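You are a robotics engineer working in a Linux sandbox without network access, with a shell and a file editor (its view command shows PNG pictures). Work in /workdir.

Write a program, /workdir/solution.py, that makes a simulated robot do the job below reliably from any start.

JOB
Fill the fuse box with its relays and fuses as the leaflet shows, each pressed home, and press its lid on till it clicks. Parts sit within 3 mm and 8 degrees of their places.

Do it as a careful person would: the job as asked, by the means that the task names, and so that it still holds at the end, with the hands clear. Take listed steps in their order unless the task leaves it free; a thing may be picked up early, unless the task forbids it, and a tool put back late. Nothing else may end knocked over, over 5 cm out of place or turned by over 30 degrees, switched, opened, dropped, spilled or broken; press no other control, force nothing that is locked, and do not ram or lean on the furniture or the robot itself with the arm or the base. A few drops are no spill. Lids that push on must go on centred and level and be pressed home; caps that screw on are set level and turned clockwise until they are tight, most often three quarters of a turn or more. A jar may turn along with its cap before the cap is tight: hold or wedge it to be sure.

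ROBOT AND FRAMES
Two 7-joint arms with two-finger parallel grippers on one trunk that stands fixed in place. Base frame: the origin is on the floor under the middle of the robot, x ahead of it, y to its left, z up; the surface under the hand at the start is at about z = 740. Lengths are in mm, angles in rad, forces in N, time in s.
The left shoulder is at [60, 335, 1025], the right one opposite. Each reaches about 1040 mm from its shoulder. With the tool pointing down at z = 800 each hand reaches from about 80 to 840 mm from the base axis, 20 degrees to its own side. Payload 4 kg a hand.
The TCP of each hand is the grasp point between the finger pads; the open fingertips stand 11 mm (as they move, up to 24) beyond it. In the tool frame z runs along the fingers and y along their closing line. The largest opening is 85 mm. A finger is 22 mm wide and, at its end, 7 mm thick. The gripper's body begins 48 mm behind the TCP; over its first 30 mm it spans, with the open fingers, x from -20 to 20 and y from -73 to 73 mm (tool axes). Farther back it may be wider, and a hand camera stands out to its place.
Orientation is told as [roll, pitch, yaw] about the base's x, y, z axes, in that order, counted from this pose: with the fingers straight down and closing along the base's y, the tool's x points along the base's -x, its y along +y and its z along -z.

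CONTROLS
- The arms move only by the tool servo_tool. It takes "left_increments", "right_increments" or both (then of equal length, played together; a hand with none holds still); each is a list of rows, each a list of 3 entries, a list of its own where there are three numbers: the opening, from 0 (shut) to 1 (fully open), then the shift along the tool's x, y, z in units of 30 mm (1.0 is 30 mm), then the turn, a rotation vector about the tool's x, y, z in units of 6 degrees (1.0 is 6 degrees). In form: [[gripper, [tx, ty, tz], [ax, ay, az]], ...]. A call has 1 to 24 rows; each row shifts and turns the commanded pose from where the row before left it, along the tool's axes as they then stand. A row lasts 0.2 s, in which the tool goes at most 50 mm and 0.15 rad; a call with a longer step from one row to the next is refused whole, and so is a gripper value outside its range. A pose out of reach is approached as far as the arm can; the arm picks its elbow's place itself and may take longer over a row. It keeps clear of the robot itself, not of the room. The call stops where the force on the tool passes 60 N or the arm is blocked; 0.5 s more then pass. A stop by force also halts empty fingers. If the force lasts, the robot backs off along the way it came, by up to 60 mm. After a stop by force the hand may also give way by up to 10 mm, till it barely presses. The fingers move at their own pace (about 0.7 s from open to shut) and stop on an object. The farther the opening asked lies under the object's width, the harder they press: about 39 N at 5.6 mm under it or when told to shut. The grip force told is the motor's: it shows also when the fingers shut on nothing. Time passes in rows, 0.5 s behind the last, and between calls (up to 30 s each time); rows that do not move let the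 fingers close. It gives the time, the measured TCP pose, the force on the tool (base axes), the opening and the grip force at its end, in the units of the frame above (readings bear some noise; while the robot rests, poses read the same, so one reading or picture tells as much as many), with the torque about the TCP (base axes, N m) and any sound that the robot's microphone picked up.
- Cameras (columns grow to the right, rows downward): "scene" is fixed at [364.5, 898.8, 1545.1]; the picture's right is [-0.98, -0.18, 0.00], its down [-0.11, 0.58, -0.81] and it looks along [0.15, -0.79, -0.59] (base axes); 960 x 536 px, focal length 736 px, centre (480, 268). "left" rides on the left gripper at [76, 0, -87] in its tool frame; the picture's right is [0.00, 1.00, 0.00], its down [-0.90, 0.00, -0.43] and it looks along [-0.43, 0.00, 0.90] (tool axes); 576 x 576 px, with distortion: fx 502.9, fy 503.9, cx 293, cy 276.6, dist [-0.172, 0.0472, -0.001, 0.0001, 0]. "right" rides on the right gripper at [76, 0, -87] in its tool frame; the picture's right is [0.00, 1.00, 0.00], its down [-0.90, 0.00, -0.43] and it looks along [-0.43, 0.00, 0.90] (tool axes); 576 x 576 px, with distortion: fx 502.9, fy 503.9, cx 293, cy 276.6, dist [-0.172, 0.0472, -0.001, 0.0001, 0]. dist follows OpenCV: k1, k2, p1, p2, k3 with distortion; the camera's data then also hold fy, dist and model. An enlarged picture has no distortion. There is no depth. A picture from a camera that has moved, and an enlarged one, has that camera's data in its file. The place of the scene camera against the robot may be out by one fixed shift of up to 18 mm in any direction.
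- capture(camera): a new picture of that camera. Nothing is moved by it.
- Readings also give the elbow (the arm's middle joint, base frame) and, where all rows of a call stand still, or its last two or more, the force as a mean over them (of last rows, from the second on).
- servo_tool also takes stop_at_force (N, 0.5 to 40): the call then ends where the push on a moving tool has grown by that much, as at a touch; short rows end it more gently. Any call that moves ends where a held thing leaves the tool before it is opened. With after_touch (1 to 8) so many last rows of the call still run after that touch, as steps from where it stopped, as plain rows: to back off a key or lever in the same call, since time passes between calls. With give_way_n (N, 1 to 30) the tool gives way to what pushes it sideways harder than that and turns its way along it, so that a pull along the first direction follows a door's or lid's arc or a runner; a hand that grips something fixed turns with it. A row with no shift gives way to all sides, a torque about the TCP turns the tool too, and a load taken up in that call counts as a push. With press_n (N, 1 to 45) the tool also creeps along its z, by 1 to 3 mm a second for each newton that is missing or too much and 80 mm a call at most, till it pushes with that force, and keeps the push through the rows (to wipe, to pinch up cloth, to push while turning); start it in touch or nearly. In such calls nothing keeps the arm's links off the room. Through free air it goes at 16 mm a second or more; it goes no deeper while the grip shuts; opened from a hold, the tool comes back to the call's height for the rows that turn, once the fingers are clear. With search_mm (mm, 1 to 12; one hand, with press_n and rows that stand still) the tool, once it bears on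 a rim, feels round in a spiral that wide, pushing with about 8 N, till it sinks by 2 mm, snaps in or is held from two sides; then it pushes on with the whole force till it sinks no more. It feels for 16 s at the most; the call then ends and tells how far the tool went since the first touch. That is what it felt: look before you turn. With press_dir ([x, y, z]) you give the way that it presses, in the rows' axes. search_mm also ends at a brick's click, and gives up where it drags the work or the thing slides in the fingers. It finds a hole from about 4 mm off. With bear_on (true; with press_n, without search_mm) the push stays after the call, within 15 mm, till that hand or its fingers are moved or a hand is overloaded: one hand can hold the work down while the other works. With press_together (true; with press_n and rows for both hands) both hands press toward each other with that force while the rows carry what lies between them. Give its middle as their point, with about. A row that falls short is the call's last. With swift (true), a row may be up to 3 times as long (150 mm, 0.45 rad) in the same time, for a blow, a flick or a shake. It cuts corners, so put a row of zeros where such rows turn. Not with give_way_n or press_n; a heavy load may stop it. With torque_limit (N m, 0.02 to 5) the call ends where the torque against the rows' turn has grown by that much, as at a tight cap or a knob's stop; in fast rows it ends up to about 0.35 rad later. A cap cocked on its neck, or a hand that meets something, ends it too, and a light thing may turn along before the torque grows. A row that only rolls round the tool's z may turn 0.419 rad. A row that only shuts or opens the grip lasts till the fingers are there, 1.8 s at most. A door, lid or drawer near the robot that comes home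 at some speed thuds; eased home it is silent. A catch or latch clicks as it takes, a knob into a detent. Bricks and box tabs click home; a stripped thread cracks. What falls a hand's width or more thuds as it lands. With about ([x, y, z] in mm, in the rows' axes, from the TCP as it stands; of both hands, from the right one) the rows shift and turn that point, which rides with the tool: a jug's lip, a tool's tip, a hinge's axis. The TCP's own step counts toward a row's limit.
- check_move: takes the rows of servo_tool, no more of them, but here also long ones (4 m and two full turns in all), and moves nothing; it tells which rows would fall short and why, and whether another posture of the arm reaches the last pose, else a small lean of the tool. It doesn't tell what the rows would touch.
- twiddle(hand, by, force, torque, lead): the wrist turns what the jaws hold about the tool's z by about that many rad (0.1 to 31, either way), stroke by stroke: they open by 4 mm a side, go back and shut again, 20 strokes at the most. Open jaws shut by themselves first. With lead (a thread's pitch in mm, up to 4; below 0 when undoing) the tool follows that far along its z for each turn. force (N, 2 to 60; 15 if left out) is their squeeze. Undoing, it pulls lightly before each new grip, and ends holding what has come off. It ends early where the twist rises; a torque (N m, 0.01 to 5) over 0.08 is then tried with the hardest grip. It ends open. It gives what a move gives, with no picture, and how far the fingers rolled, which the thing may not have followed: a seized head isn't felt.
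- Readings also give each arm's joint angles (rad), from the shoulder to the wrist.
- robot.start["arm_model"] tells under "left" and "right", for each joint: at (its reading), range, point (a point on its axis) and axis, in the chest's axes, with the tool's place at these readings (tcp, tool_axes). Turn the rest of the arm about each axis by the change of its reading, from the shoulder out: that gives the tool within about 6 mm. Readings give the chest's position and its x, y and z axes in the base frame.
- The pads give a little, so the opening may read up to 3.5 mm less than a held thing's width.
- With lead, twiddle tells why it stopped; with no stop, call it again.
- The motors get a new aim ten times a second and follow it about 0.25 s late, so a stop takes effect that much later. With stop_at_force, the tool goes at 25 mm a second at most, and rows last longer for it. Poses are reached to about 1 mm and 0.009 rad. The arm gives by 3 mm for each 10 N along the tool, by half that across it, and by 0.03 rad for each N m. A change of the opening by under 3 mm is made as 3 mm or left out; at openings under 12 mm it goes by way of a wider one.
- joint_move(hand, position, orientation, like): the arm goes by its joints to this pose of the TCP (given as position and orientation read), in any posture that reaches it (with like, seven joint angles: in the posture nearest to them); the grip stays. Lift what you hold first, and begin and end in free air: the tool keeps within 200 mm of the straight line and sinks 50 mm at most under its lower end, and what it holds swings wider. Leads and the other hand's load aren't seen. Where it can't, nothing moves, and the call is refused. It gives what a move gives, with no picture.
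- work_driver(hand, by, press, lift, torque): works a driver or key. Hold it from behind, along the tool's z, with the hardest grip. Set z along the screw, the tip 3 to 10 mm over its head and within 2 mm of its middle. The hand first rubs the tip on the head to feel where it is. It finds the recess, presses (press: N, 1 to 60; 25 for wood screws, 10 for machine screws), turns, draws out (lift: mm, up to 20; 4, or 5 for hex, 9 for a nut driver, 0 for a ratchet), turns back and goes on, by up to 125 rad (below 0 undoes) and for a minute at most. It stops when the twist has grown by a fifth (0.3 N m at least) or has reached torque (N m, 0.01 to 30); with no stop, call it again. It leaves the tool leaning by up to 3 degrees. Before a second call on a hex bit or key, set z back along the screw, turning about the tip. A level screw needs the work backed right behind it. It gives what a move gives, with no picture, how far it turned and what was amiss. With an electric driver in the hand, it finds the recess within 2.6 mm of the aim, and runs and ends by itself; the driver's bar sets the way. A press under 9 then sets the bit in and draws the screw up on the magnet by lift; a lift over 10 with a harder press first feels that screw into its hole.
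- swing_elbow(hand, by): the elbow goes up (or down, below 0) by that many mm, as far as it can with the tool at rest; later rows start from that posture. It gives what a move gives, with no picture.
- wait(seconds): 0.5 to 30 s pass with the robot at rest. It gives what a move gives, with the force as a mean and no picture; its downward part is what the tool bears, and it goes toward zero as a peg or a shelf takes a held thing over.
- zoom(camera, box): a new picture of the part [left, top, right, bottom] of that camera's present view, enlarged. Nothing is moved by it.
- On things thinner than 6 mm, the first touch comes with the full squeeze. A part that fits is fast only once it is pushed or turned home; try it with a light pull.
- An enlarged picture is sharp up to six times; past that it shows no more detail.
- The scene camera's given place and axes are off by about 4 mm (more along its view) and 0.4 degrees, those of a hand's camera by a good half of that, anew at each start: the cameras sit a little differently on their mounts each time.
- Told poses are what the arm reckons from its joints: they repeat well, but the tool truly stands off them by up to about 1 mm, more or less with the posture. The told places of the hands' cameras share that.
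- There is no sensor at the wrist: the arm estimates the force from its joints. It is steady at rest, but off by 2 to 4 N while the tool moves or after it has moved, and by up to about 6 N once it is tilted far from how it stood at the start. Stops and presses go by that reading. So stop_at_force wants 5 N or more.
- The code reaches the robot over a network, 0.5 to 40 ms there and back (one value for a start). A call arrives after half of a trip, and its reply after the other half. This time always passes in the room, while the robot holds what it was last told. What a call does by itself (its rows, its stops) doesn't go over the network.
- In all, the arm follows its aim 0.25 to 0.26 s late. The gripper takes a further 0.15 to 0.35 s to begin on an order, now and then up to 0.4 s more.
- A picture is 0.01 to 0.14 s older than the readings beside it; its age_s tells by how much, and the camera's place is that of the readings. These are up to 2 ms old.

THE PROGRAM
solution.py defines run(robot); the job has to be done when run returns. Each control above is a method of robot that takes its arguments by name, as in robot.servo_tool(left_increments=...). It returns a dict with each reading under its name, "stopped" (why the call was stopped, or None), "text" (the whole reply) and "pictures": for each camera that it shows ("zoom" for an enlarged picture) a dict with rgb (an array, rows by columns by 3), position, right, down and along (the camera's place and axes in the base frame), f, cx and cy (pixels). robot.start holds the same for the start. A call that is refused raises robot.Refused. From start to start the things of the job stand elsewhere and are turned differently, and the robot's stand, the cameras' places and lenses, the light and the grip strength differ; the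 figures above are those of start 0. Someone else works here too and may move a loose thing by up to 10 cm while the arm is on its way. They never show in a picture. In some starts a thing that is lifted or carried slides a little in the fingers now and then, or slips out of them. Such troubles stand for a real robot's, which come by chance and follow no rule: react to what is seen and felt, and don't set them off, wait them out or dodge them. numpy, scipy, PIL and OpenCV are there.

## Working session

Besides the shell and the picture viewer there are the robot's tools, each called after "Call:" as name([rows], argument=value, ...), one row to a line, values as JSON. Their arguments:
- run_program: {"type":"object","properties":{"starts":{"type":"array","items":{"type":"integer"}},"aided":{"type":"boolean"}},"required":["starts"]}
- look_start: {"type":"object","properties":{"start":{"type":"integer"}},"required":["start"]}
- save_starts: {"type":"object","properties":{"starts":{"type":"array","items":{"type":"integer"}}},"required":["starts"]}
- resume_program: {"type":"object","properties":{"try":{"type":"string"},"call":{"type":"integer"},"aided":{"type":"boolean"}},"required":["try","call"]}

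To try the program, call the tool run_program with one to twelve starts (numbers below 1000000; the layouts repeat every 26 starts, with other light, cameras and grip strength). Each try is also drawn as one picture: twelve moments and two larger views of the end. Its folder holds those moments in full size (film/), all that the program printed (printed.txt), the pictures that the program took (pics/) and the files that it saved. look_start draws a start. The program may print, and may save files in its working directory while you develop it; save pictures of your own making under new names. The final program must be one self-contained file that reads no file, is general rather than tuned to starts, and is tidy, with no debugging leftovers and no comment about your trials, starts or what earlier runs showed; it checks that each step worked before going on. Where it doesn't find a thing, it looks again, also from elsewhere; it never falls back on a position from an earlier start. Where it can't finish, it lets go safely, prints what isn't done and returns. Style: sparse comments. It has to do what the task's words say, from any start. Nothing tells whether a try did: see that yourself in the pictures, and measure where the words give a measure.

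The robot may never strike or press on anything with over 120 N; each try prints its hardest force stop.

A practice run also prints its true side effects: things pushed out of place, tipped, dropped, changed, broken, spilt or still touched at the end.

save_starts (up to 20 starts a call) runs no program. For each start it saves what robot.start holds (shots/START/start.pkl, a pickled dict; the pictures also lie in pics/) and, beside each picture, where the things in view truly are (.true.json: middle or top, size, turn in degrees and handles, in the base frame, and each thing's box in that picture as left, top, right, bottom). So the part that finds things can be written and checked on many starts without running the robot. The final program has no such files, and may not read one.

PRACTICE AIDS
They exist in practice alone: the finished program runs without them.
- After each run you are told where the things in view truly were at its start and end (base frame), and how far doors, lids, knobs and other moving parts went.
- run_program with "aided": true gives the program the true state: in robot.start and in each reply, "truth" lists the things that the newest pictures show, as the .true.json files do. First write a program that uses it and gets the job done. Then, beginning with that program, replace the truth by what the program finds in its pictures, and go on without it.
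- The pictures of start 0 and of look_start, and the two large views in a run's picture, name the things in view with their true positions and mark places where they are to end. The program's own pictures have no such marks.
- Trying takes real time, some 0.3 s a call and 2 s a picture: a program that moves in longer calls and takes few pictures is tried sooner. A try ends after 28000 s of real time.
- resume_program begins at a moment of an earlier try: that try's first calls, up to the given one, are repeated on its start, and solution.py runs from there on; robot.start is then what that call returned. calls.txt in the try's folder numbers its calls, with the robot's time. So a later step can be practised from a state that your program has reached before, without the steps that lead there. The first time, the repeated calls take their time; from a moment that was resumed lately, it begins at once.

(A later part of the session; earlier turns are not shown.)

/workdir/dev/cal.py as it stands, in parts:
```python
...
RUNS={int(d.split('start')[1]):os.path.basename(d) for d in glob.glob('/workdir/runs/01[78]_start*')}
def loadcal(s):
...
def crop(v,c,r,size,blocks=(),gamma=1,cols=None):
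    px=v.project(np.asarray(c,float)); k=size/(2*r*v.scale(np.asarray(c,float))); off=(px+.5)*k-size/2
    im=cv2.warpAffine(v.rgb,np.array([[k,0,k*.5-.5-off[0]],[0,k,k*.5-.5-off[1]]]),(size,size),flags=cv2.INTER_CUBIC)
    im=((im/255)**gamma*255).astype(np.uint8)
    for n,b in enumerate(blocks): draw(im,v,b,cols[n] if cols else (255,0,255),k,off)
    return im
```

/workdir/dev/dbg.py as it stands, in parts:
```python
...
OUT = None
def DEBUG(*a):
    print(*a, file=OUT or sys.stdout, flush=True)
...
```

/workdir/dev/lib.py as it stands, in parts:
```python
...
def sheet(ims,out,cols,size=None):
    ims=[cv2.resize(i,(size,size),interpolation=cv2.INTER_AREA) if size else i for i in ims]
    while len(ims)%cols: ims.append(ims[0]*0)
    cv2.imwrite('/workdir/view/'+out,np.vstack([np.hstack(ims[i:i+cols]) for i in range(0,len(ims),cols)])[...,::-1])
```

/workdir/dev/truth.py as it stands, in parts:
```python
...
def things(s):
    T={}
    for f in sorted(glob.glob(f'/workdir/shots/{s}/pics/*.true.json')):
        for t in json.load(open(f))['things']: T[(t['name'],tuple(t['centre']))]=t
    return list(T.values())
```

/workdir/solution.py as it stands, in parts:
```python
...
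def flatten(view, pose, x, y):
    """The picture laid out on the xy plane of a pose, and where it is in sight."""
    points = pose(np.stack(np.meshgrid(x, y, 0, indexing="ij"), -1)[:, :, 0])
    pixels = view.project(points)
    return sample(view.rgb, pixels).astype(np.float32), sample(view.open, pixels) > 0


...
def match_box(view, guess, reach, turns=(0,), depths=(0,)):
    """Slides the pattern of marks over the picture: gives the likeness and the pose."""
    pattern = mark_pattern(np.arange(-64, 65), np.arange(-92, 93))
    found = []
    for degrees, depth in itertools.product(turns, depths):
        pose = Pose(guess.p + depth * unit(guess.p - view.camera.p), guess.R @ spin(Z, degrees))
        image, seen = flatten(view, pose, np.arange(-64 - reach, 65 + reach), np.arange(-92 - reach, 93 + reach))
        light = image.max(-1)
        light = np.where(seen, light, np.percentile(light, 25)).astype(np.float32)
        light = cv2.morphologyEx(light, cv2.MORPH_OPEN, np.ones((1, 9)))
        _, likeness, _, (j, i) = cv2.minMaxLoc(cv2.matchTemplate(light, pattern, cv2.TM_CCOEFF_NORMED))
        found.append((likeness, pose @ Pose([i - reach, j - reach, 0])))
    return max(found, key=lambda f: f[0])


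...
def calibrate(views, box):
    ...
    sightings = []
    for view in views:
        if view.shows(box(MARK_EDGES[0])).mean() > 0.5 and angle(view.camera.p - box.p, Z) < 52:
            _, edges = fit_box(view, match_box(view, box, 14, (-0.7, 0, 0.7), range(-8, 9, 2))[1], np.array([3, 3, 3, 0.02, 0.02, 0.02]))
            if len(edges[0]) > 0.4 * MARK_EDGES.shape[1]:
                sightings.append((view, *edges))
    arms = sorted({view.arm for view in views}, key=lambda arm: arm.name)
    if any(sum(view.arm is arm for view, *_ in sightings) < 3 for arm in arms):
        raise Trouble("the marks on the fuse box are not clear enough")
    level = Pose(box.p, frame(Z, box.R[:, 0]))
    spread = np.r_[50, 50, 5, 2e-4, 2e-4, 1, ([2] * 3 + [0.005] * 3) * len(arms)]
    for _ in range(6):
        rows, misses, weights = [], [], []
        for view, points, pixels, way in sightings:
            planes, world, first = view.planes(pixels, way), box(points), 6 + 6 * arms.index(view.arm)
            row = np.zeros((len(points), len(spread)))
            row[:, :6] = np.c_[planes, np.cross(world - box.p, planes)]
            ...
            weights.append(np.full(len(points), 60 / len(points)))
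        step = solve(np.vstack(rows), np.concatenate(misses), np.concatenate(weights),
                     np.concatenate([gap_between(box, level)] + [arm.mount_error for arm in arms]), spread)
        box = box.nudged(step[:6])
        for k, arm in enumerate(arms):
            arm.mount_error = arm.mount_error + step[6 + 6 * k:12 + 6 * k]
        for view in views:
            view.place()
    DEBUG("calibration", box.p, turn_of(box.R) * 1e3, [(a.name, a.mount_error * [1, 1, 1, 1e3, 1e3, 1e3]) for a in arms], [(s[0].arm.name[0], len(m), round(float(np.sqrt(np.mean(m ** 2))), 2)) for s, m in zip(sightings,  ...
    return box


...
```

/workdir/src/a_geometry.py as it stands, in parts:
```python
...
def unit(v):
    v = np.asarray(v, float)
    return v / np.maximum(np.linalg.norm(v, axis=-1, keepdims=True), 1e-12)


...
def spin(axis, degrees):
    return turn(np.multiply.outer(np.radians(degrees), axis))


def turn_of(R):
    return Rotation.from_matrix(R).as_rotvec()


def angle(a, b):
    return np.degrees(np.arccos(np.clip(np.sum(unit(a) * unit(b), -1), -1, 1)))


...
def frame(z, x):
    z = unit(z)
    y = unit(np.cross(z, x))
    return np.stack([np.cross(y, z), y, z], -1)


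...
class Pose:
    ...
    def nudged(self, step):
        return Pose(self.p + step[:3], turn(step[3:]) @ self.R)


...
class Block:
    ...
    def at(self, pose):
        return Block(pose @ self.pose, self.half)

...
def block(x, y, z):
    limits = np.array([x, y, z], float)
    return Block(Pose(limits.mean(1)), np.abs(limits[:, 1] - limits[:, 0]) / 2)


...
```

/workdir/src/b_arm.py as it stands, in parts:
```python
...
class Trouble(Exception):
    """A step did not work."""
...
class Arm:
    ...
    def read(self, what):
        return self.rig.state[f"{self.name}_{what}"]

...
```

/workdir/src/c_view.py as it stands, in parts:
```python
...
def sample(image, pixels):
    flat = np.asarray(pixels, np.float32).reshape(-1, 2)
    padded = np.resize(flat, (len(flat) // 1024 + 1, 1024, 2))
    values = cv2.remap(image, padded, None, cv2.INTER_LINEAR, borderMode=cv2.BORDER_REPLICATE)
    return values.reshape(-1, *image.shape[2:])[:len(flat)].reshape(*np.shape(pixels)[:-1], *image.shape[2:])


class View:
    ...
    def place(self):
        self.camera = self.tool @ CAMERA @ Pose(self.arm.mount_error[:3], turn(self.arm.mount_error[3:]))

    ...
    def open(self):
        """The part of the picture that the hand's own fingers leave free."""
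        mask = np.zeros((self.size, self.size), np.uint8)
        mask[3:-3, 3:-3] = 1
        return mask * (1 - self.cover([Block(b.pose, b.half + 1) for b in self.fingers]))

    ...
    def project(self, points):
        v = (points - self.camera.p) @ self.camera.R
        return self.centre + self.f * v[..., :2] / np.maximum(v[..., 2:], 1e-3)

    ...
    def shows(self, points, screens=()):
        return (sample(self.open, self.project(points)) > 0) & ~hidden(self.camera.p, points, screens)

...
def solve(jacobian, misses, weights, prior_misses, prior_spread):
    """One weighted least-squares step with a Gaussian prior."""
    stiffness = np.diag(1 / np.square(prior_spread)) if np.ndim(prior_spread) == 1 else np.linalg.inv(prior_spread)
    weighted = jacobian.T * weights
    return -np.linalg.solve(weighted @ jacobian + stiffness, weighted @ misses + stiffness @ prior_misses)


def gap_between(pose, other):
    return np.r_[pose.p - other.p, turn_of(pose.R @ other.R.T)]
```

View /workdir/view/a.png

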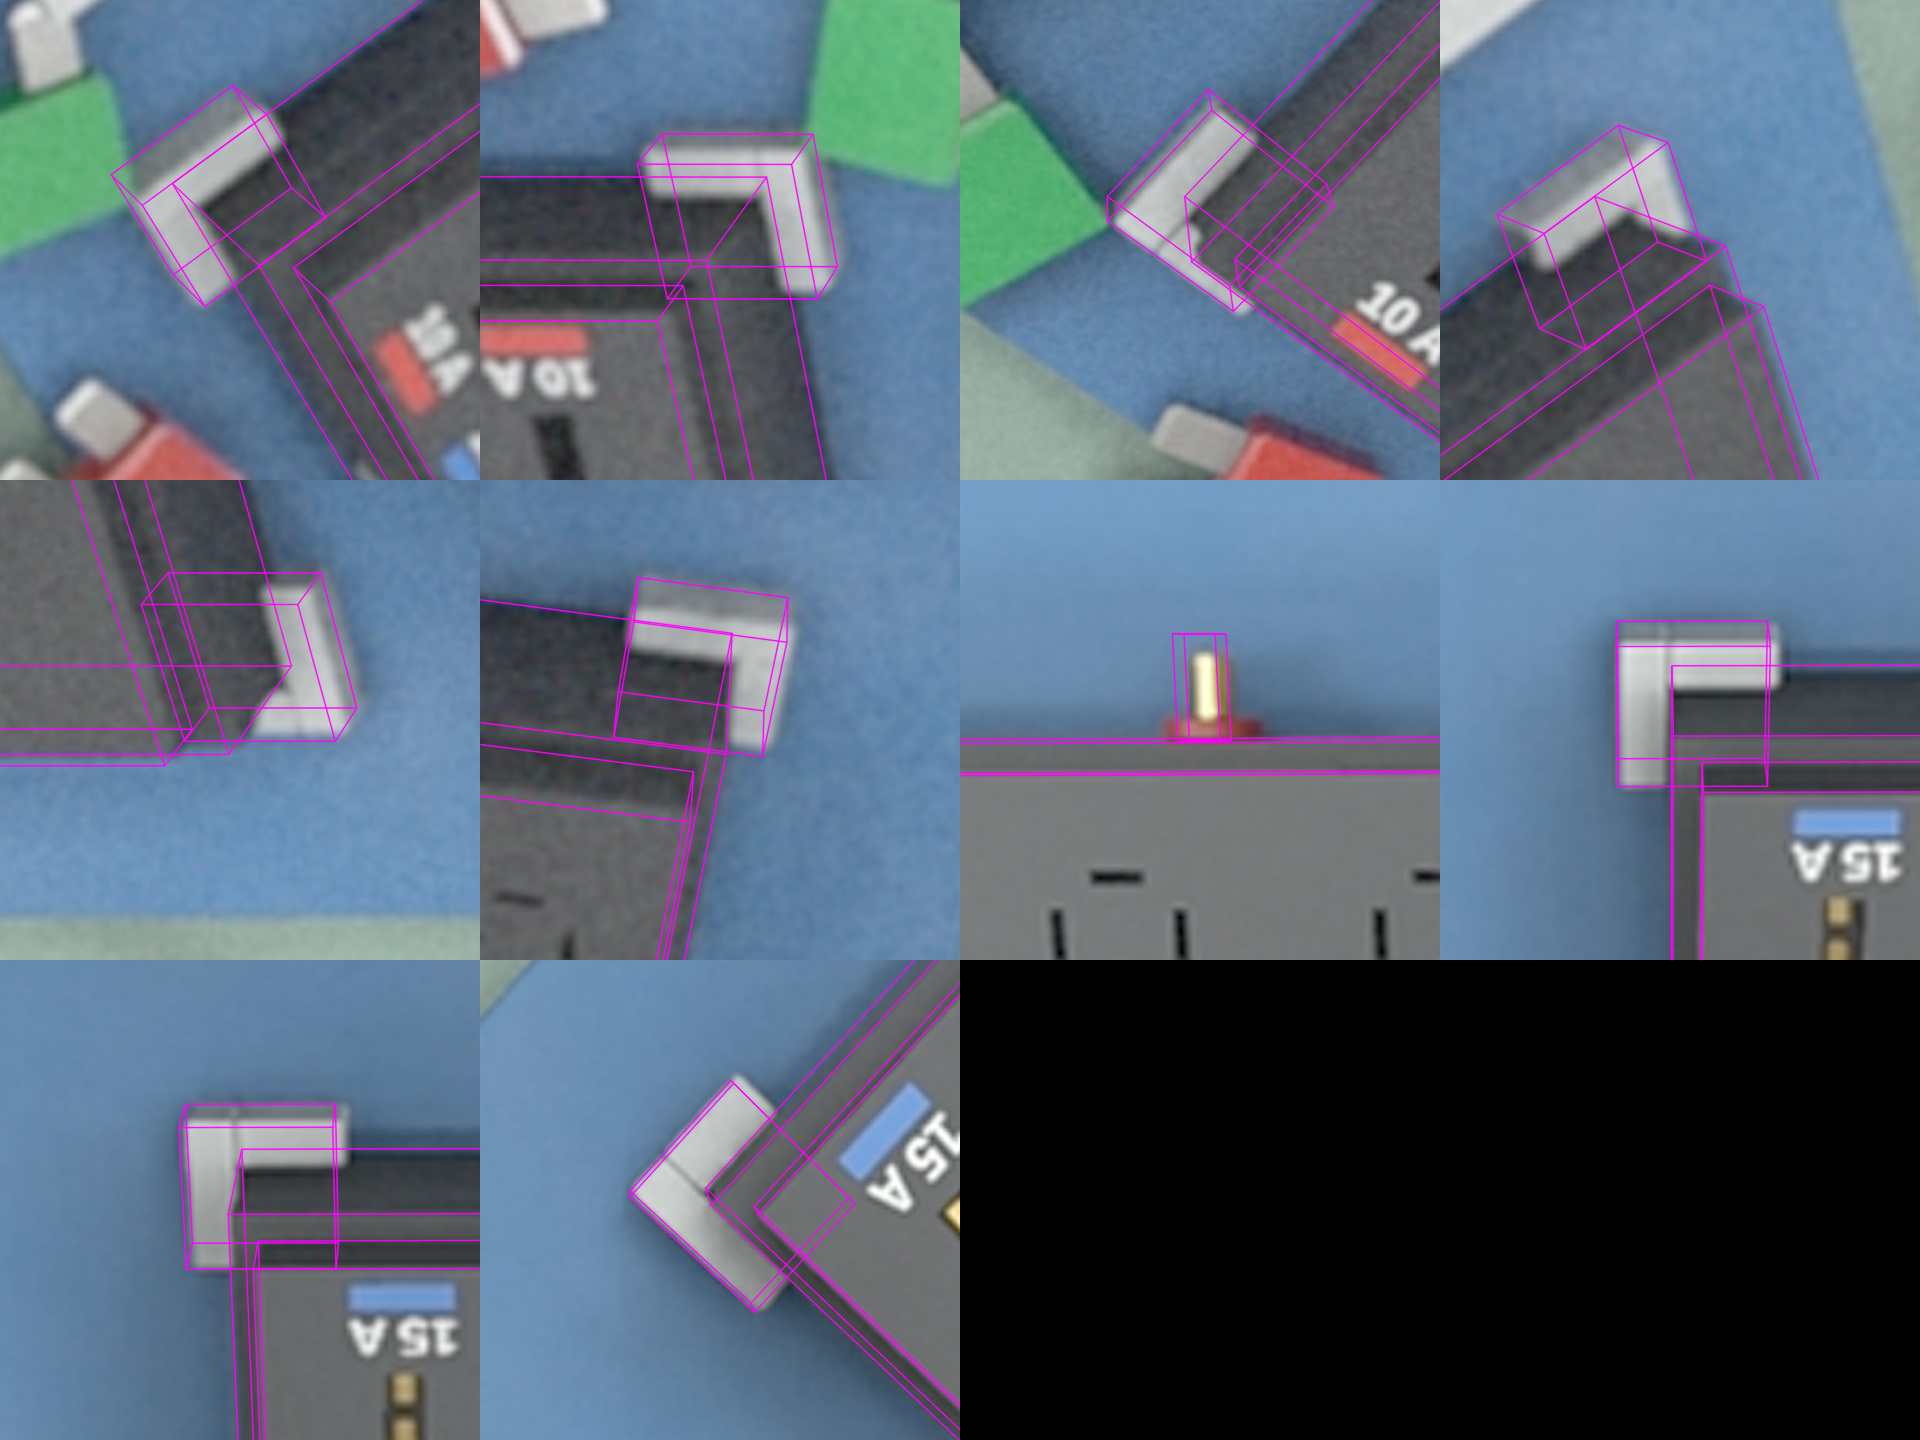

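```bash
cd /workdir && cat > src/d_box.py <<'E'


# ---------------------------------------------------------------- the kit

# Kit frame: the middle of the fuse box's top, x to the rear. Rectangles are given by middle and size.
BOX_TOP, HOLDER_LEVEL, BOARD_LEVEL, TABLE_LEVEL = 784.0, -19.0, -36.0, -44.0
MARKS = ([(-60.5, y, 3.5, 14) for y in range(-75, 76, 25)] + [(-13, y, 1.8, 12) for y in (-76, 76)]
         + [(27.5, y, 1.8, 22) for y in (-66, -22, 22, 66)])
POCKETS = ([(64.3, y, 24, 20) for y in (168, 218, 268, 318)] + [(6.25, y, 10, 30) for y in (248, 286, 324)]
           + [(6.25, y, 20, 10.5) for y in (166, 206)])
SMALL_POCKETS = [(-51.7, y, 20, 6) for y in range(160, 329, 28)]
BOARD = block((-104, 115), (-352.5, 352.5), (TABLE_LEVEL, BOARD_LEVEL))
BOARD_LABEL = block((-101.5, -89.5), (241, 346), (BOARD_LEVEL - 1, BOARD_LEVEL + 0.1))
HOLDER = block((-74, 88.5), (145, 345), (BOARD_LEVEL, HOLDER_LEVEL))
FUSE_BOX = [block((-65, 65), (-95, 95), (-10, 0)), block((-69, 69), (-99, 99), (BOARD_LEVEL, -10))]
FITTINGS = ([block((53 * i, 76 * i), (84 * j, 107 * j), (BOARD_LEVEL, -28)) for i in (-1, 1) for j in (-1, 1)]
            + [block((69, 82), (-38, -24), (-27, -13))])


def outline(rectangles, level=0.0, pitch=1.5, bright=1):
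    """Points on the edges of flat rectangles, with the way along each edge and the way to its bright side."""
    rows = []
    for x, y, dx, dy in rectangles:
        for inward, along, depth, length in ((X, Y, dx, dy), (Y, X, dy, dx)):
            count = int((length - 1.5) / pitch) + 1
            for side, s in itertools.product((-1, 1), (np.arange(count) - (count - 1) / 2) * pitch):
                rows.append([[x, y, level] + along * s - side * inward * depth / 2, along, side * bright * inward])
    return np.array(rows).transpose(1, 0, 2)


MARK_EDGES = outline(MARKS)
HOLDER_EDGES = np.hstack([outline(POCKETS, HOLDER_LEVEL, 4, -1),
                          outline([(*HOLDER.pose.p[:2], *2 * HOLDER.half[:2])], HOLDER_LEVEL, 6)])


def flatten(view, pose, x, y):
    """The picture laid out on the xy plane of a pose, and where it is in sight."""
    points = pose(np.stack(np.meshgrid(x, y, 0, indexing="ij"), -1)[:, :, 0])
    pixels = view.project(points)
    return sample(view.rgb, pixels).astype(np.float32), sample(view.open, pixels) > 0


def mark_pattern(x, y):
    pattern = np.zeros((len(x), len(y)), np.float32)
    for mx, my, dx, dy in MARKS:
        pattern += np.outer(np.clip(dx / 2 + 0.5 - np.abs(x - mx), 0, 1), np.clip(dy / 2 + 0.5 - np.abs(y - my), 0, 1))
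    return cv2.GaussianBlur(pattern, (0, 0), 1)


def match_box(view, guess, reach, turns=(0,), depths=(0,)):
    """Slides the pattern of marks over the picture: gives the likeness and the pose."""
    pattern = mark_pattern(np.arange(-64, 65), np.arange(-92, 93))
    found = []
    for degrees, depth in itertools.product(turns, depths):
        pose = Pose(guess.p + depth * unit(guess.p - view.camera.p), guess.R @ spin(Z, degrees))
        image, seen = flatten(view, pose, np.arange(-64 - reach, 65 + reach), np.arange(-92 - reach, 93 + reach))
        light = image.max(-1)
        light = np.where(seen, light, np.percentile(light, 25)).astype(np.float32)
        light = cv2.morphologyEx(light, cv2.MORPH_OPEN, np.ones((1, 9)))
        _, likeness, _, (j, i) = cv2.minMaxLoc(cv2.matchTemplate(light, pattern, cv2.TM_CCOEFF_NORMED))
        found.append((likeness, pose @ Pose([i - reach, j - reach, 0])))
    return max(found, key=lambda f: f[0])


def sight(view, pose, edges, reach, screens=()):
    """The points of these edges that show clearly, and the planes through the camera in which they are seen."""
    points, along, bright = edges[:, view.shows(pose(edges[0]), screens)]
    if len(points) < 12:
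        return np.zeros((0, 3)), np.zeros((0, 3))
    pixels, way, contrast = view.edges(pose(points), along @ pose.R.T, reach, bright @ pose.R.T)
    clear = contrast > 0.4 * np.median(contrast) + 0.2
    return points[clear], view.planes(pixels[clear], way[clear])


def fit_edges(views, edges, guess, spread, reaches, screens=()):
    """The pose near the guess that puts the edges where the pictures show them, and the share that agrees."""
    pose = guess
    for reach in reaches:
        sightings = [sight(view, pose, edges, reach, screens) for view in views]
        points, planes = (np.vstack(column) for column in zip(*sightings))
        eyes = np.repeat([view.camera.p for view in views], [len(s[0]) for s in sightings], 0)
        for _ in range(3):
            world = pose(points)
            misses = np.sum(planes * (world - eyes), -1)
            weights = 4 / (1 + (misses / (0.3 * reach)) ** 2)
            pose = pose.nudged(solve(np.c_[planes, np.cross(world - pose.p, planes)], misses, weights,
                                     gap_between(pose, guess), spread))
    return pose, np.sum(np.abs(misses) < 0.5 * reach) / edges.shape[1]


def calibrate(views, kit):
    """Finds the kit and how each camera sits on its mount from pictures of the marks and the holder."""
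    edges = np.hstack([MARK_EDGES, HOLDER_EDGES])
    seen = {}
    for view in views:
        if view.shows(kit(MARK_EDGES[0])).mean() > 0.5 and angle(view.camera.p - kit.p, Z) < 52:
            guess = match_box(view, kit, 14, (-0.7, 0, 0.7), range(-8, 9, 2))[1]
            pose, share = fit_edges([view], MARK_EDGES, guess, np.r_[3, 3, 3, [0.02] * 3], (1.6, 1.2, 0.8))
            if share > 0.4:
                seen[view] = sight(view, pose, MARK_EDGES, 0.6)
    arms = sorted({view.arm for view in views}, key=lambda arm: arm.name)
    if any(sum(view.arm is arm for view in seen) < 2 for arm in arms):
        raise Trouble("the marks on the fuse box are not clear enough")
    level = Pose(kit.p, frame(Z, kit.R[:, 0]))
    spread = np.r_[50, 50, 1.5, 2e-4, 2e-4, 1, [1.4, 1.4, 3.5, 0.003, 0.003, 0.003] * len(arms)]
    for reach in (9, 9, 3, 2, 1.5, 1, 1):
        rows, misses, weights = [], [], []
        for view in views:
            points, planes = seen.get(view, (np.zeros((0, 3)),) * 2)
            if reach < 9:
                more = sight(view, kit, edges if reach < 2 else HOLDER_EDGES, reach, [b.at(kit) for b in FUSE_BOX])
                points, planes = more if reach < 2 else (np.vstack([points, more[0]]), np.vstack([planes, more[1]]))
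            world, first = kit(points), 6 + 6 * arms.index(view.arm)
            row = np.zeros((len(points), len(spread)))
            row[:, :6] = np.c_[planes, np.cross(world - kit.p, planes)]
            row[:, first:first + 6] = -np.c_[planes @ view.camera.R, np.cross(world - view.camera.p, planes) @ view.camera.R]
            rows.append(row)
            misses.append(np.sum(planes * (world - view.camera.p), -1))
            weights.append(60 / (100 + len(points)) / (1 + (misses[-1] / (0.6 * reach)) ** 2))
        mounts = [arm.mount_error for arm in arms]
        step = solve(np.vstack(rows), np.concatenate(misses), np.concatenate(weights),
                     np.concatenate([gap_between(kit, level)] + mounts), spread)
        kit = kit.nudged(step[:6])
        for k, arm in enumerate(arms):
            arm.mount_error = arm.mount_error + step[6 + 6 * k:12 + 6 * k]
        for view in views:
            view.place()
        seen = {view: (points, planes @ (view.camera.R @ old.T).T) for view, (points, planes), old in
                ((view, seen[view], view.old_R) for view in seen)}
    DEBUG("calibration", kit.p, turn_of(kit.R) * 1e3, [(a.name[0], a.mount_error * [1, 1, 1, 1e3, 1e3, 1e3]) for a in arms], np.array([np.median(abs(m)) for m in misses if len(m)]))
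    return kit
E
python - <<'E'
import re
p='/workdir/src/d_box.py'; s=open(p).read()
# keep the planes in the camera's own frame so that they follow the mount
s=s.replace('''    """The points of these edges that show clearly, and the planes through the camera in which they are seen."""''','''    """The points of these edges that show clearly, and the planes (camera frame) in which they are seen."""''')
s=s.replace("return points[clear], view.planes(pixels[clear], way[clear])","return points[clear], view.planes(pixels[clear], way[clear]) @ view.camera.R")
s=s.replace('''        points, planes = (np.vstack(column) for column in zip(*sightings))
''','''        points = np.vstack([s[0] for s in sightings])
        planes = np.vstack([s[1] @ view.camera.R.T for s, view in zip(sightings, views)])
''')
s=s.replace('''            world, first = kit(points), 6 + 6 * arms.index(view.arm)
''','''            world, planes, first = kit(points), planes @ view.camera.R.T, 6 + 6 * arms.index(view.arm)
''')
s=s.replace('''        seen = {view: (points, planes @ (view.camera.R @ old.T).T) for view, (points, planes), old in
                ((view, seen[view], view.old_R) for view in seen)}
''','')
open(p,'w').write(s)
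E
rm /tmp/cal*.pkl; cat > /tmp/a.py <<'E'
exec(open('/workdir/dev/cal.py').read())
for s in sorted(RUNS): print(s,end=' '); loadcal(s)
E
time python /tmp/a.py | sed 's/array//g;s/calibration//'
```

```text
0  [ 598.58 -189.73  784.23] [ 0.02 -0.01  0.14] [('l', ([ 2.33,  0.95, -0.92,  0.56,  0.55,  0.58])), ('r', ([-0.62,  0.51, -0.4 ,  3.33, -0.23, -0.78]))] [0.18 0.15 0.09 0.37 0.17 0.16 0.12 0.1  0.12 0.15 0.3  0.16 0.12 0.17 0.11 0.15 0.27 0.13 0.28 0.16]
1  [649.57 -90.36 784.41] [0.01 0.   2.49] [('l', ([-0.64,  0.13, -2.06,  4.09, -3.36, -4.49])), ('r', ([-1.33,  0.24,  2.86, -1.48,  0.15, -2.63]))] [0.52 0.26 0.26 0.12 0.12 0.15 0.11 0.9  0.39 0.28 0.14 0.36 0.22 0.22 0.29 0.94 0.23 0.34 0.77 0.71]
2  [ 599.67 -139.46  785.37] [ 0.07 -0.02  2.95] [('l', ([ 2.06,  0.79,  1.72,  6.68,  0.78, -3.3 ])), ('r', ([-2.37, -0.16, -6.23, -2.96,  1.89, -4.43]))] [0.6  0.42 0.09 0.4  0.29 0.24 0.24 0.16 0.3  0.63 0.12 0.32 0.22 0.64 0.41 0.51 0.32 0.29 0.42 0.5 ]
3  [ 598.79 -189.96  784.38] [-0.06  0.    0.8 ] [('l', ([-1.55,  0.89, -2.31, -2.59, -0.35,  1.05])), ('r', ([ 0.14,  2.12, -1.92, -2.29,  0.88, -2.  ]))] [0.21 0.24 0.11 0.11 0.19 0.11 0.3  0.28 0.14 0.15 0.21 0.4  0.17 0.23 0.25 0.19 0.28 0.39 0.27 0.17]
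4  [ 598.87 -189.86  784.16] [-0.02 -0.01  0.46] [('l', ([ 1.23,  0.58, -3.57, -3.  , -2.77, -0.15])), ('r', ([-2.27,  0.9 ,  0.02, -1.73,  0.42,  0.12]))] [0.67 0.14 0.17 0.65 0.29 0.22 0.36 0.43 0.41 0.39 0.26 0.29 0.16 0.13 0.18 0.16 0.11 0.13 0.16 0.13]
5  [ 649.91 -190.11  783.84] [ 0.01 -0.01  3.02] [('l', ([ 1.71, -1.04,  5.17,  0.62, -3.38, -4.92])), ('r', ([ 1.6 , -0.29,  1.05, -1.96,  3.91, -3.9 ]))] [0.44 0.36 0.11 0.32 0.3  0.08 0.1  0.32 0.53 0.42 0.17 0.47 0.17 0.61 0.19 0.32 0.37 0.41 0.61 0.23]
6  [ 649.45 -139.55  785.  ] [ 0.01 -0.02  1.13] [('l', ([ 2.02,  1.1 , -1.27, -1.35,  2.95,  0.03])), ('r', ([-0.53,  0.26, -0.48, -0.29, -0.3 , -0.65]))] [0.31 0.23 0.11 0.22 0.33 0.12 0.13 0.19 0.19 0.17 0.07 0.21 0.21 0.22 0.21 0.18 0.25 0.2  0.17 0.22]
7  [599.15 -90.14 784.7 ] [-0.01 -0.02 -0.55] [('l', ([ 0.44, -1.83,  4.4 , -1.87,  0.17,  1.24])), ('r', ([-0.24,  0.42,  0.3 ,  0.37, -2.9 ,  2.58]))] [0.47 0.22 0.2  0.49 0.24 0.2  0.3  0.26 0.24 0.31 0.2  0.65 0.14 0.18 0.2  0.2  0.35 0.32 0.3  0.27]
8  [647.71 -89.49 784.14] [-0.07  0.   -2.04] [('l', ([-1.45,  0.35,  2.29, -8.02, -2.71,  6.57])), ('r', ([ 0.6 , -2.4 , -0.4 , -0.29, -5.83,  2.19]))] [0.22 0.52 0.13 0.19 0.16 0.23 0.19 0.16 0.33 0.1  0.3  0.46 0.35 0.44 0.59 0.42 0.43 0.56 0.37 0.73]
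9  [598.82 -89.7  785.37] [-0.05  0.    0.97] [('l', ([ 0.44, -1.62, -4.5 ,  1.52, -1.72, -1.15])), ('r', ([ 1.74, -0.12,  2.16, -1.86,  2.1 , -5.36]))] [0.32 0.26 0.1  0.19 0.11 0.11 0.18 0.51 0.14 0.16 0.14 0.3  0.27 0.24 0.34 0.23 0.14 0.3  0.23 0.25]
10  [649.28 -90.   783.69] [0.01 0.   0.41] [('l', ([-1.37,  0.11, -3.16,  4.48,  0.91, -0.8 ])), ('r', ([-0.21,  0.74,  0.93, -1.39, -2.39,  1.14]))] [0.66 0.54 0.23 0.68 0.28 0.22 0.44 0.39 0.36 0.43 0.25 0.2  0.21 0.13 0.27 0.55 0.18 0.26 0.12 0.09]
11  [598.81 -90.15 785.65] [-0.03 -0.01 -2.1 ] [('l', ([-0.22,  0.05, -0.67, -1.23,  3.5 , -2.63])), ('r', ([-0.21,  1.34,  0.29,  1.17, -3.04,  0.28]))] [0.4  0.19 0.17 0.29 0.13 0.17 0.17 0.57 0.15 0.3  0.23 0.44 0.38 0.28 0.21 0.49 0.22 0.27 0.26 0.16]
12  [ 598.49 -140.09  784.2 ] [ 0.03 -0.01 -0.08] [('l', ([-0.48, -1.48,  6.25,  0.47, -0.71, -0.42])), ('r', ([-0.99,  0.82,  0.38, -0.69, -1.26, -4.34]))] [0.23 0.13 0.15 0.29 0.13 0.14 0.19 0.19 0.17 0.29 0.32 0.2  0.16 0.21 0.15 0.27 0.12 0.38 0.34 0.21]
13  [ 649.43 -140.4   783.84] [-0.03 -0.01  1.86] [('l', ([ 2.83, -0.44,  1.56, -2.38,  3.43,  1.08])), ('r', ([-1.11,  1.34,  0.77,  1.1 , -2.21, -1.2 ]))] [0.55 0.35 0.18 0.36 0.46 0.21 0.37 0.42 0.3  0.29 0.21 0.43 0.29 0.25 0.18 0.31 0.19 0.29 0.36 0.15]
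14  [ 599.29 -239.74  784.09] [-0.02 -0.    1.25] [('l', ([ 0.13, -1.86, -6.3 ,  3.08, -3.31, -3.1 ])), ('r', ([-0.94,  0.43,  0.48,  3.9 ,  3.61,  5.73]))] [0.47 0.14 0.16 0.29 0.24 0.18 0.3  0.38 0.27 0.29 0.23 0.13 0.17 0.15 0.15 0.13 0.17 0.24 0.21 0.14]
15  [598.98 -90.16 783.5 ] [-0.07  0.01  1.29] [('l', ([ 0.57,  1.25, -1.09, -0.97, -0.2 ,  1.3 ])), ('r', ([ 0.81,  0.34,  1.92, -1.52,  2.29, -0.93]))] [0.22 0.12 0.1  0.28 0.25 0.18 0.37 0.27 0.49 0.26 0.18 0.19 0.19 0.18 0.19 0.17 0.23 0.24 0.16 0.22]
16  [ 649.28 -189.77  783.88] [-0.   -0.01  1.57] [('l', ([ 0.33, -0.01, -3.14, -1.98, -1.09, -1.09])), ('r', ([ 1.17, -1.38,  1.38,  2.57, -1.91, -1.64]))] [0.47 0.21 0.11 0.23 0.26 0.14 0.16 0.18 0.15 0.25 0.12 0.34 0.13 0.26 0.08 0.34 0.27 0.18 0.19 0.24]
17  [ 598.92 -139.21  783.77] [-0.02 -0.01  2.05] [('l', ([ 0.35,  0.5 ,  2.91, -0.63, -2.74, -5.05])), ('r', ([ 0.78, -1.41,  4.45, -0.55,  3.69, -2.42]))] [0.46 0.41 0.22 0.7  0.43 0.2  0.42 0.52 0.4  0.48 0.24 0.44 0.33 0.3  0.39 0.46 0.3  0.42 0.25 0.27]
18  [ 648.75 -190.6   784.92] [ 0.02 -0.02 -0.86] [('l', ([ 0.64,  0.98, -0.8 ,  1.2 ,  0.59, -3.34])), ('r', ([ 0.08,  1.87,  0.37, -2.28, -1.29,  1.99]))] [0.41 0.16 0.14 0.31 0.22 0.15 0.22 0.26 0.16 0.2  0.13 0.35 0.2  0.29 0.23 0.19 0.21 0.3  0.3  0.29]
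19  [ 598.76 -139.97  784.41] [-0.06 -0.    0.74] [('l', ([ 3.35, -0.35,  3.39, -2.31,  0.27, -2.19])), ('r', ([ 0.74, -1.2 , -5.11, -0.86, -3.7 , -1.28]))] [0.18 0.46 0.15 0.16 0.17 0.14 0.17 0.29 0.19 0.19 0.14 0.41 0.3  0.27 0.31 0.23 0.32 0.35 0.38 0.23]
20  [ 599.1  -189.82  783.66] [-0.02 -0.01  3.21] [('l', ([ 2.35, -0.89,  2.32, -0.07,  3.87, -1.27])), ('r', ([ 0.04, -0.25,  2.71, -0.45,  7.23,  0.11]))] [0.3  0.57 0.14 0.27 0.26 0.16 0.19 0.41 0.18 0.41 0.16 0.36 0.21 0.28 0.35 0.31 0.24 0.51 0.51 0.28]
21  [649.42 -89.58 785.1 ] [-0.01 -0.01  2.49] [('l', ([ 1.26, -1.25, -3.38, -0.85,  0.06, -2.08])), ('r', ([-0.9 , -1.91,  4.4 ,  2.66,  0.43, -3.66]))] [0.65 0.3  0.14 0.25 0.27 0.13 0.18 0.26 0.13 0.21 0.09 0.28 0.37 0.3  0.34 0.29 0.33 0.35 0.46 0.22]
23  [ 598.19 -189.86  784.87] [ 0.03 -0.02 -0.52] [('l', ([ 1.26, -0.11, -6.17, -1.89, -4.22, -1.24])), ('r', ([ 1.36, -1.61,  0.02,  1.58,  1.11, -1.21]))] [0.35 0.29 0.16 0.51 0.25 0.17 0.17 0.38 0.39 0.4  0.36 0.39 0.4  0.29 0.23 0.28 0.27 0.4  0.26 0.23]
24  [ 598.71 -239.92  784.34] [-0.04 -0.01 -0.66] [('l', ([ 1.65,  0.69, -6.11, -3.75, -1.5 ,  5.1 ])), ('r', ([ 1.15,  0.2 , -0.31, -0.14, -0.76, -1.53]))] [0.14 0.45 0.12 0.29 0.25 0.13 0.19 0.28 0.21 0.26 0.17 0.52 0.29 0.34 0.47 0.24 0.37 0.37 0.31 0.25]
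real	0m54.246s
user	0m58.360s
sys	0m1.961s
```

```bash
cd /workdir && cat > /tmp/a.py <<'E'
exec(open('/workdir/dev/cal.py').read())
ims=[]
for s in (4,19):
    vs,arms,box=loadcal(s)
    G={}
    for v in vs:
        if v.tag[0]=='part': G.setdefault((v.tag[1]['name'],tuple(v.tag[1]['centre'])),[]).append(v)
    for k,g in sorted(G.items()):
        for v in (g*3)[:3]: ims.append(crop(v,k[1],24 if 'small' in k[0] else 34,160))
sheet(ims,'a.png',12)
print(vs[5].rgb.shape, vs[5].f)
E
python /tmp/a.py
```

```text
(576, 576, 3) 2465.8
```

View /workdir/view/a.png

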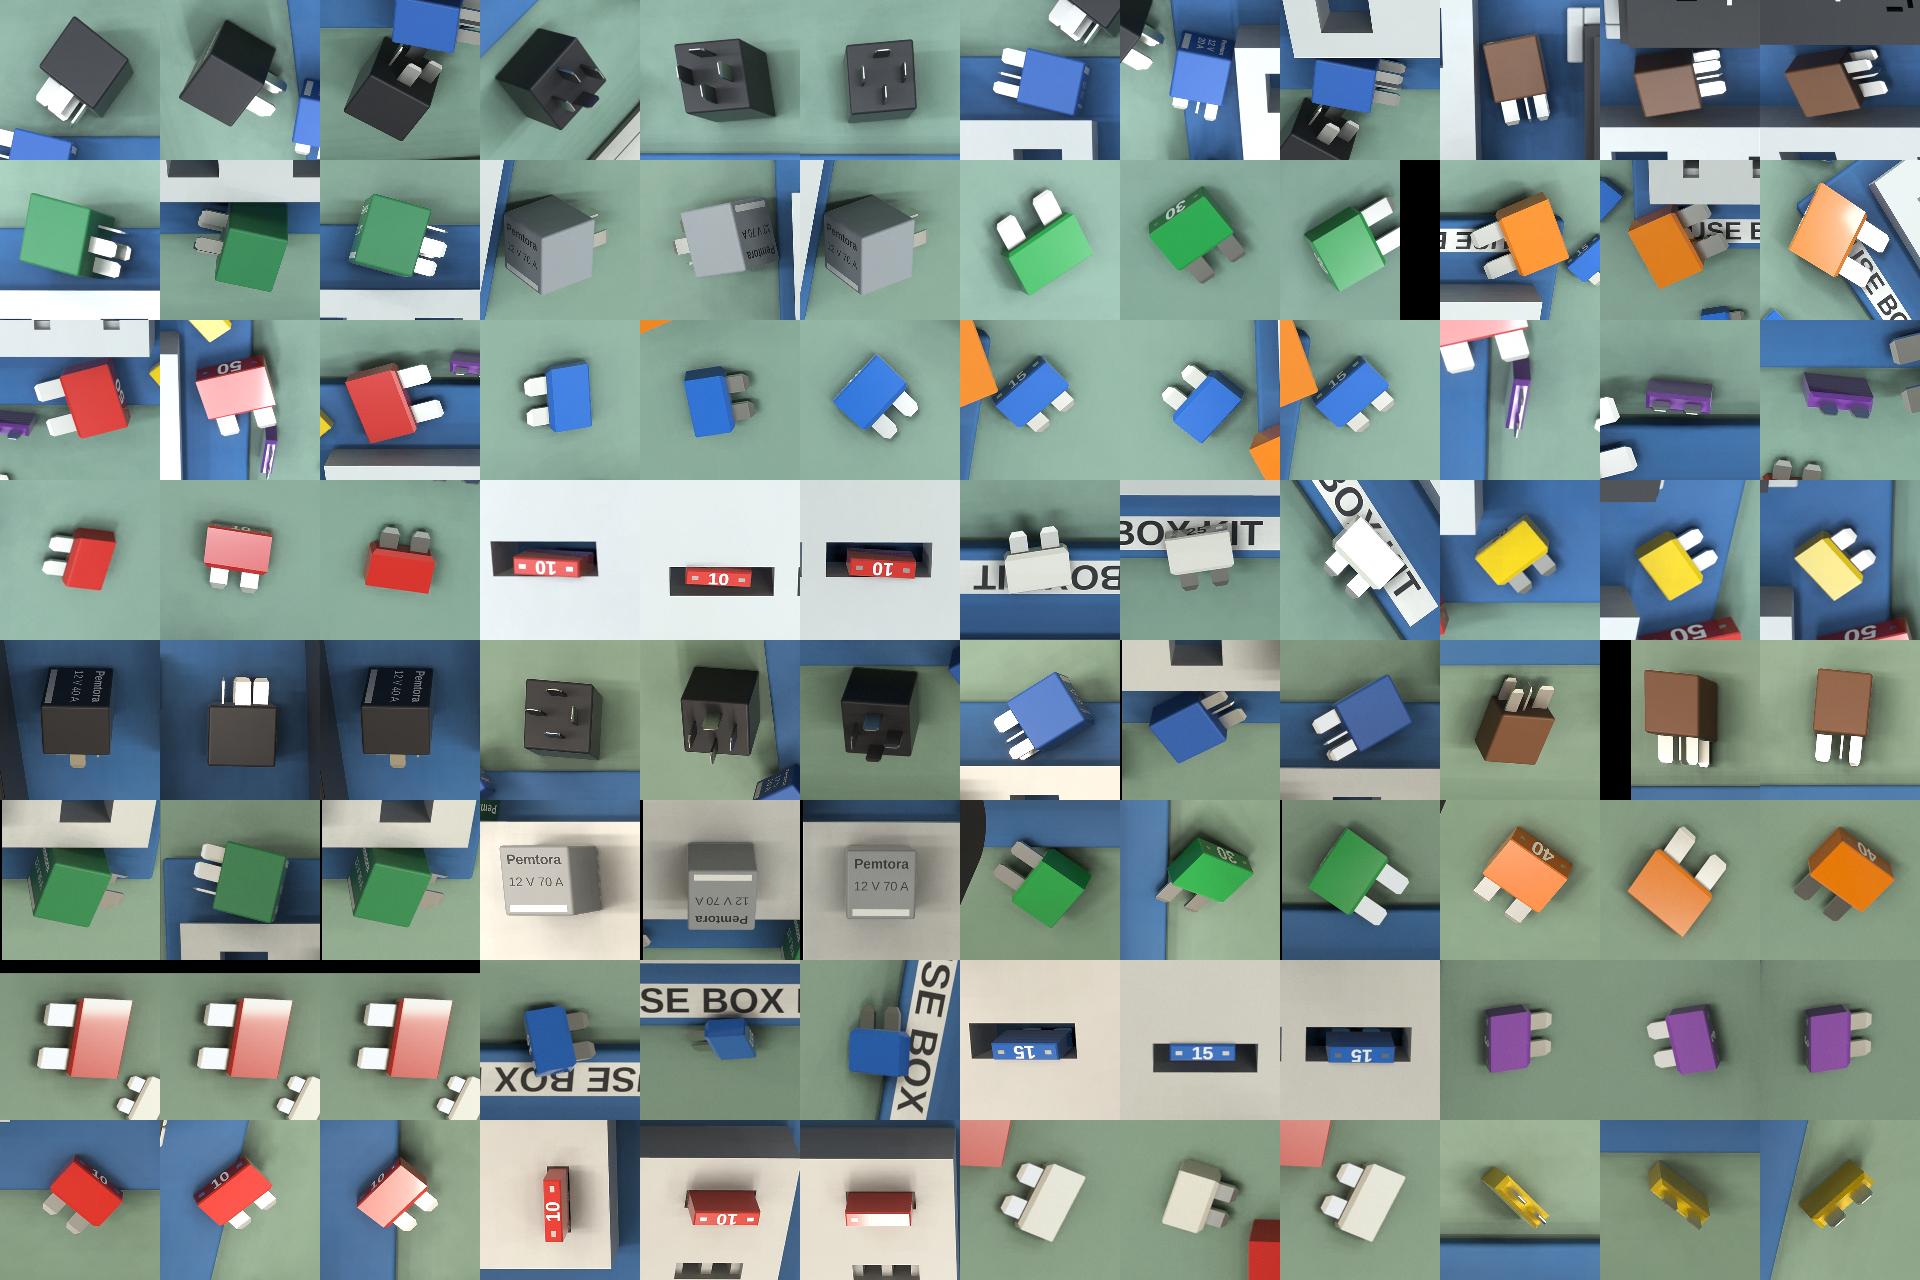

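```bash
cd /workdir && cat > /tmp/a.py <<'E'
exec(open('/workdir/dev/cal.py').read())
import io; OUT=io.StringIO()
D={}; rng=np.random.default_rng(0)
W=[]
for s in sorted(RUNS):
    vs,arms,kit=loadcal(s)
    S=[v for v in vs if v.tag in('first','survey')]
    scr=[b.at(kit) for b in FUSE_BOX+[HOLDER]]
    def get(v,pts,screens=scr):
        pts=np.asarray(pts,float); ok=v.shows(pts,screens)
        return sample(v.rgb.astype(np.float32),v.project(pts[ok])) if ok.sum()>0 else np.zeros((0,3))
    U=lambda x,y,z:kit(np.c_[rng.uniform(*x,200),rng.uniform(*y,200),np.full(200,z)])
    reg=dict(holder=U((-38,-5),(150,340),-18.9),table=np.vstack([U((-230,-125),(-200,400),-44),U((122,160),(-100,400),-44)]),board=np.vstack([U((-100,110),(108,143),-36),U((-100,-78),(-200,230),-36),U((90,112),(-100,340),-36)]),box=U((-28,-18),(-90,90),.1))
    for a in arms.values():
        hs=[get(v,reg['holder']) for v in S if v.arm is a]; hs=[np.median(h,0) for h in hs if len(h)>30]
        hs=np.array([h for h in hs if h.max()<245]); cast=np.median(hs/hs.mean(1,keepdims=True),0); a.cast=cast
        row=[]
        for v in S:
            if v.arm is not a: continue
            t=get(v,reg['table'])
            if len(t)<30: continue
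            t=np.median(t,0)/cast; e=t[1]; row.append(t/e)
            for k,p in reg.items(): D.setdefault(k,[]).append(get(v,p)[:20]/cast/e)
            for th in things(s):
                if 'fuse box' in th['name']: continue
                c=np.array(th['centre'])+rng.normal(0,1,(6,3))
                D.setdefault(th['name'],[]).append(get(v,c)/cast/e)
        print(s,a.name[0],cast,(hs/hs.mean(1,keepdims=True)).std(0),'table',np.median(row,0),np.std(row,0),'holder',hs.mean(1).round()) if s<8 else 0
D={k:np.vstack(v) for k,v in D.items()}
pickle.dump(D,open('/tmp/D.pkl','wb'))
for k,d in sorted(D.items()): print(k,len(d),np.median(d,0))
im=np.full((900,1800,3),255,np.uint8)
for k,d in D.items():
    d=d[rng.permutation(len(d))[:1500]]; m=d.mean(1)+.05
    a=(d[:,0]-d[:,1])/m; b=((d[:,0]+d[:,1])/2-d[:,2])/m
    col=tuple(int(c) for c in np.clip(np.median(d,0)*150,0,230))
    for x,y,z in zip(a,b,m):
        cv2.circle(im,(int(380+230*x),int(480-230*y)),1,col,-1)
        if k in('table','holder','box','board') or any(w in k for w in('white','grey','black')): cv2.circle(im,(int(1350+500*(x+y)/2),int(880-450*z)),1,col if 'white' not in k else (255,0,255),-1)
sheet([im],'a.png',1)
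E
python /tmp/a.py
```

```text
0 l [0.97 1.   1.03] [0. 0. 0.] table [0.82 1.   0.9 ] [0.01 0.   0.03] holder [175. 206. 218. 202. 210. 206. 203. 195. 205.]
0 r [0.96 1.   1.04] [0. 0. 0.] table [0.82 1.   0.91] [0.01 0.   0.04] holder [210. 217. 220. 209.]
1 l [1.04 0.99 0.97] [0. 0. 0.] table [0.83 1.   0.9 ] [0.   0.   0.01] holder [201. 183. 187. 190. 190. 191. 217.]
1 r [1.04 0.99 0.96] [0. 0. 0.] table [0.83 1.   0.9 ] [0.01 0.   0.01] holder [212. 172. 194. 221. 196.]
2 l [0.99 1.02 0.99] [0. 0. 0.] table [0.83 1.   0.89] [0.01 0.   0.01] holder [192. 206. 213. 200. 206. 205. 221. 195. 143.]
2 r [1.03 1.01 0.97] [0. 0. 0.] table [0.83 1.   0.89] [0.01 0.   0.01] holder [183. 166. 187. 198. 198.]
3 l [0.99 1.   1.01] [0. 0. 0.] table [0.83 1.   0.9 ] [0.01 0.   0.02] holder [211. 231. 218. 220. 210. 212. 226. 196.]
3 r [1.   1.01 0.99] [0. 0. 0.] table [0.83 1.   0.9 ] [0.01 0.   0.01] holder [192. 191. 191. 200. 212.]
4 l [0.98 1.01 1.01] [0. 0. 0.] table [0.83 1.   0.9 ] [0.01 0.   0.02] holder [216. 235. 224. 235. 215. 219. 225. 209.]
4 r [0.97 1.01 1.02] [0. 0. 0.] table [0.83 1.   0.91] [0.01 0.   0.01] holder [215.]
5 l [1.03 1.01 0.96] [0. 0. 0.] table [0.84 1.   0.89] [0.   0.   0.01] holder [214. 234. 211. 238. 220. 223. 221. 219. 208.]
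5 r [1.04 1.   0.96] [0. 0. 0.] table [0.84 1.   0.89] [0. 0. 0.] holder [201. 188. 192. 212. 223.]
6 l [1.05 0.99 0.96] [0. 0. 0.] table [0.83 1.   0.89] [0.01 0.   0.01] holder [187. 194. 180. 182. 175. 171. 183. 191. 171.]
6 r [1.04 1.   0.96] [0. 0. 0.] table [0.83 1.   0.89] [0.01 0.   0.03] holder [177. 178. 199. 197. 179.]
7 l [0.97 1.   1.03] [0. 0. 0.] table [0.83 1.   0.9 ] [0.   0.   0.01] holder [193. 200. 199. 191. 182. 191. 223. 199.]
7 r [0.99 1.   1.01] [0. 0. 0.] table [0.83 1.   0.9 ] [0.01 0.   0.01] holder [202. 186. 207. 214. 206.]
black cube relay 3227 [0.36 0.36 0.37]
blue slim relay 1755 [0.4  0.66 1.16]
board 9563 [0.37 0.58 0.85]
box 8939 [0.41 0.41 0.43]
brown slim relay 1798 [0.78 0.55 0.41]
green cube relay 1129 [0.36 0.71 0.51]
grey cube relay 1220 [0.95 0.97 1.  ]
holder 6889 [1.37 1.36 1.36]
large green fuse 1253 [0.4  1.04 0.55]
large orange fuse 1333 [1.45 0.82 0.31]
large red fuse 1149 [1.31 0.42 0.39]
small blue fuse 2378 [0.4  0.72 1.27]
small purple fuse 1288 [0.93 0.56 1.15]
small red fuse 2862 [1.29 0.41 0.38]
small white fuse 1269 [1.46 1.44 1.39]
small yellow fuse 1358 [1.44 1.24 0.33]
table 9580 [0.84 1.01 0.9 ]
```

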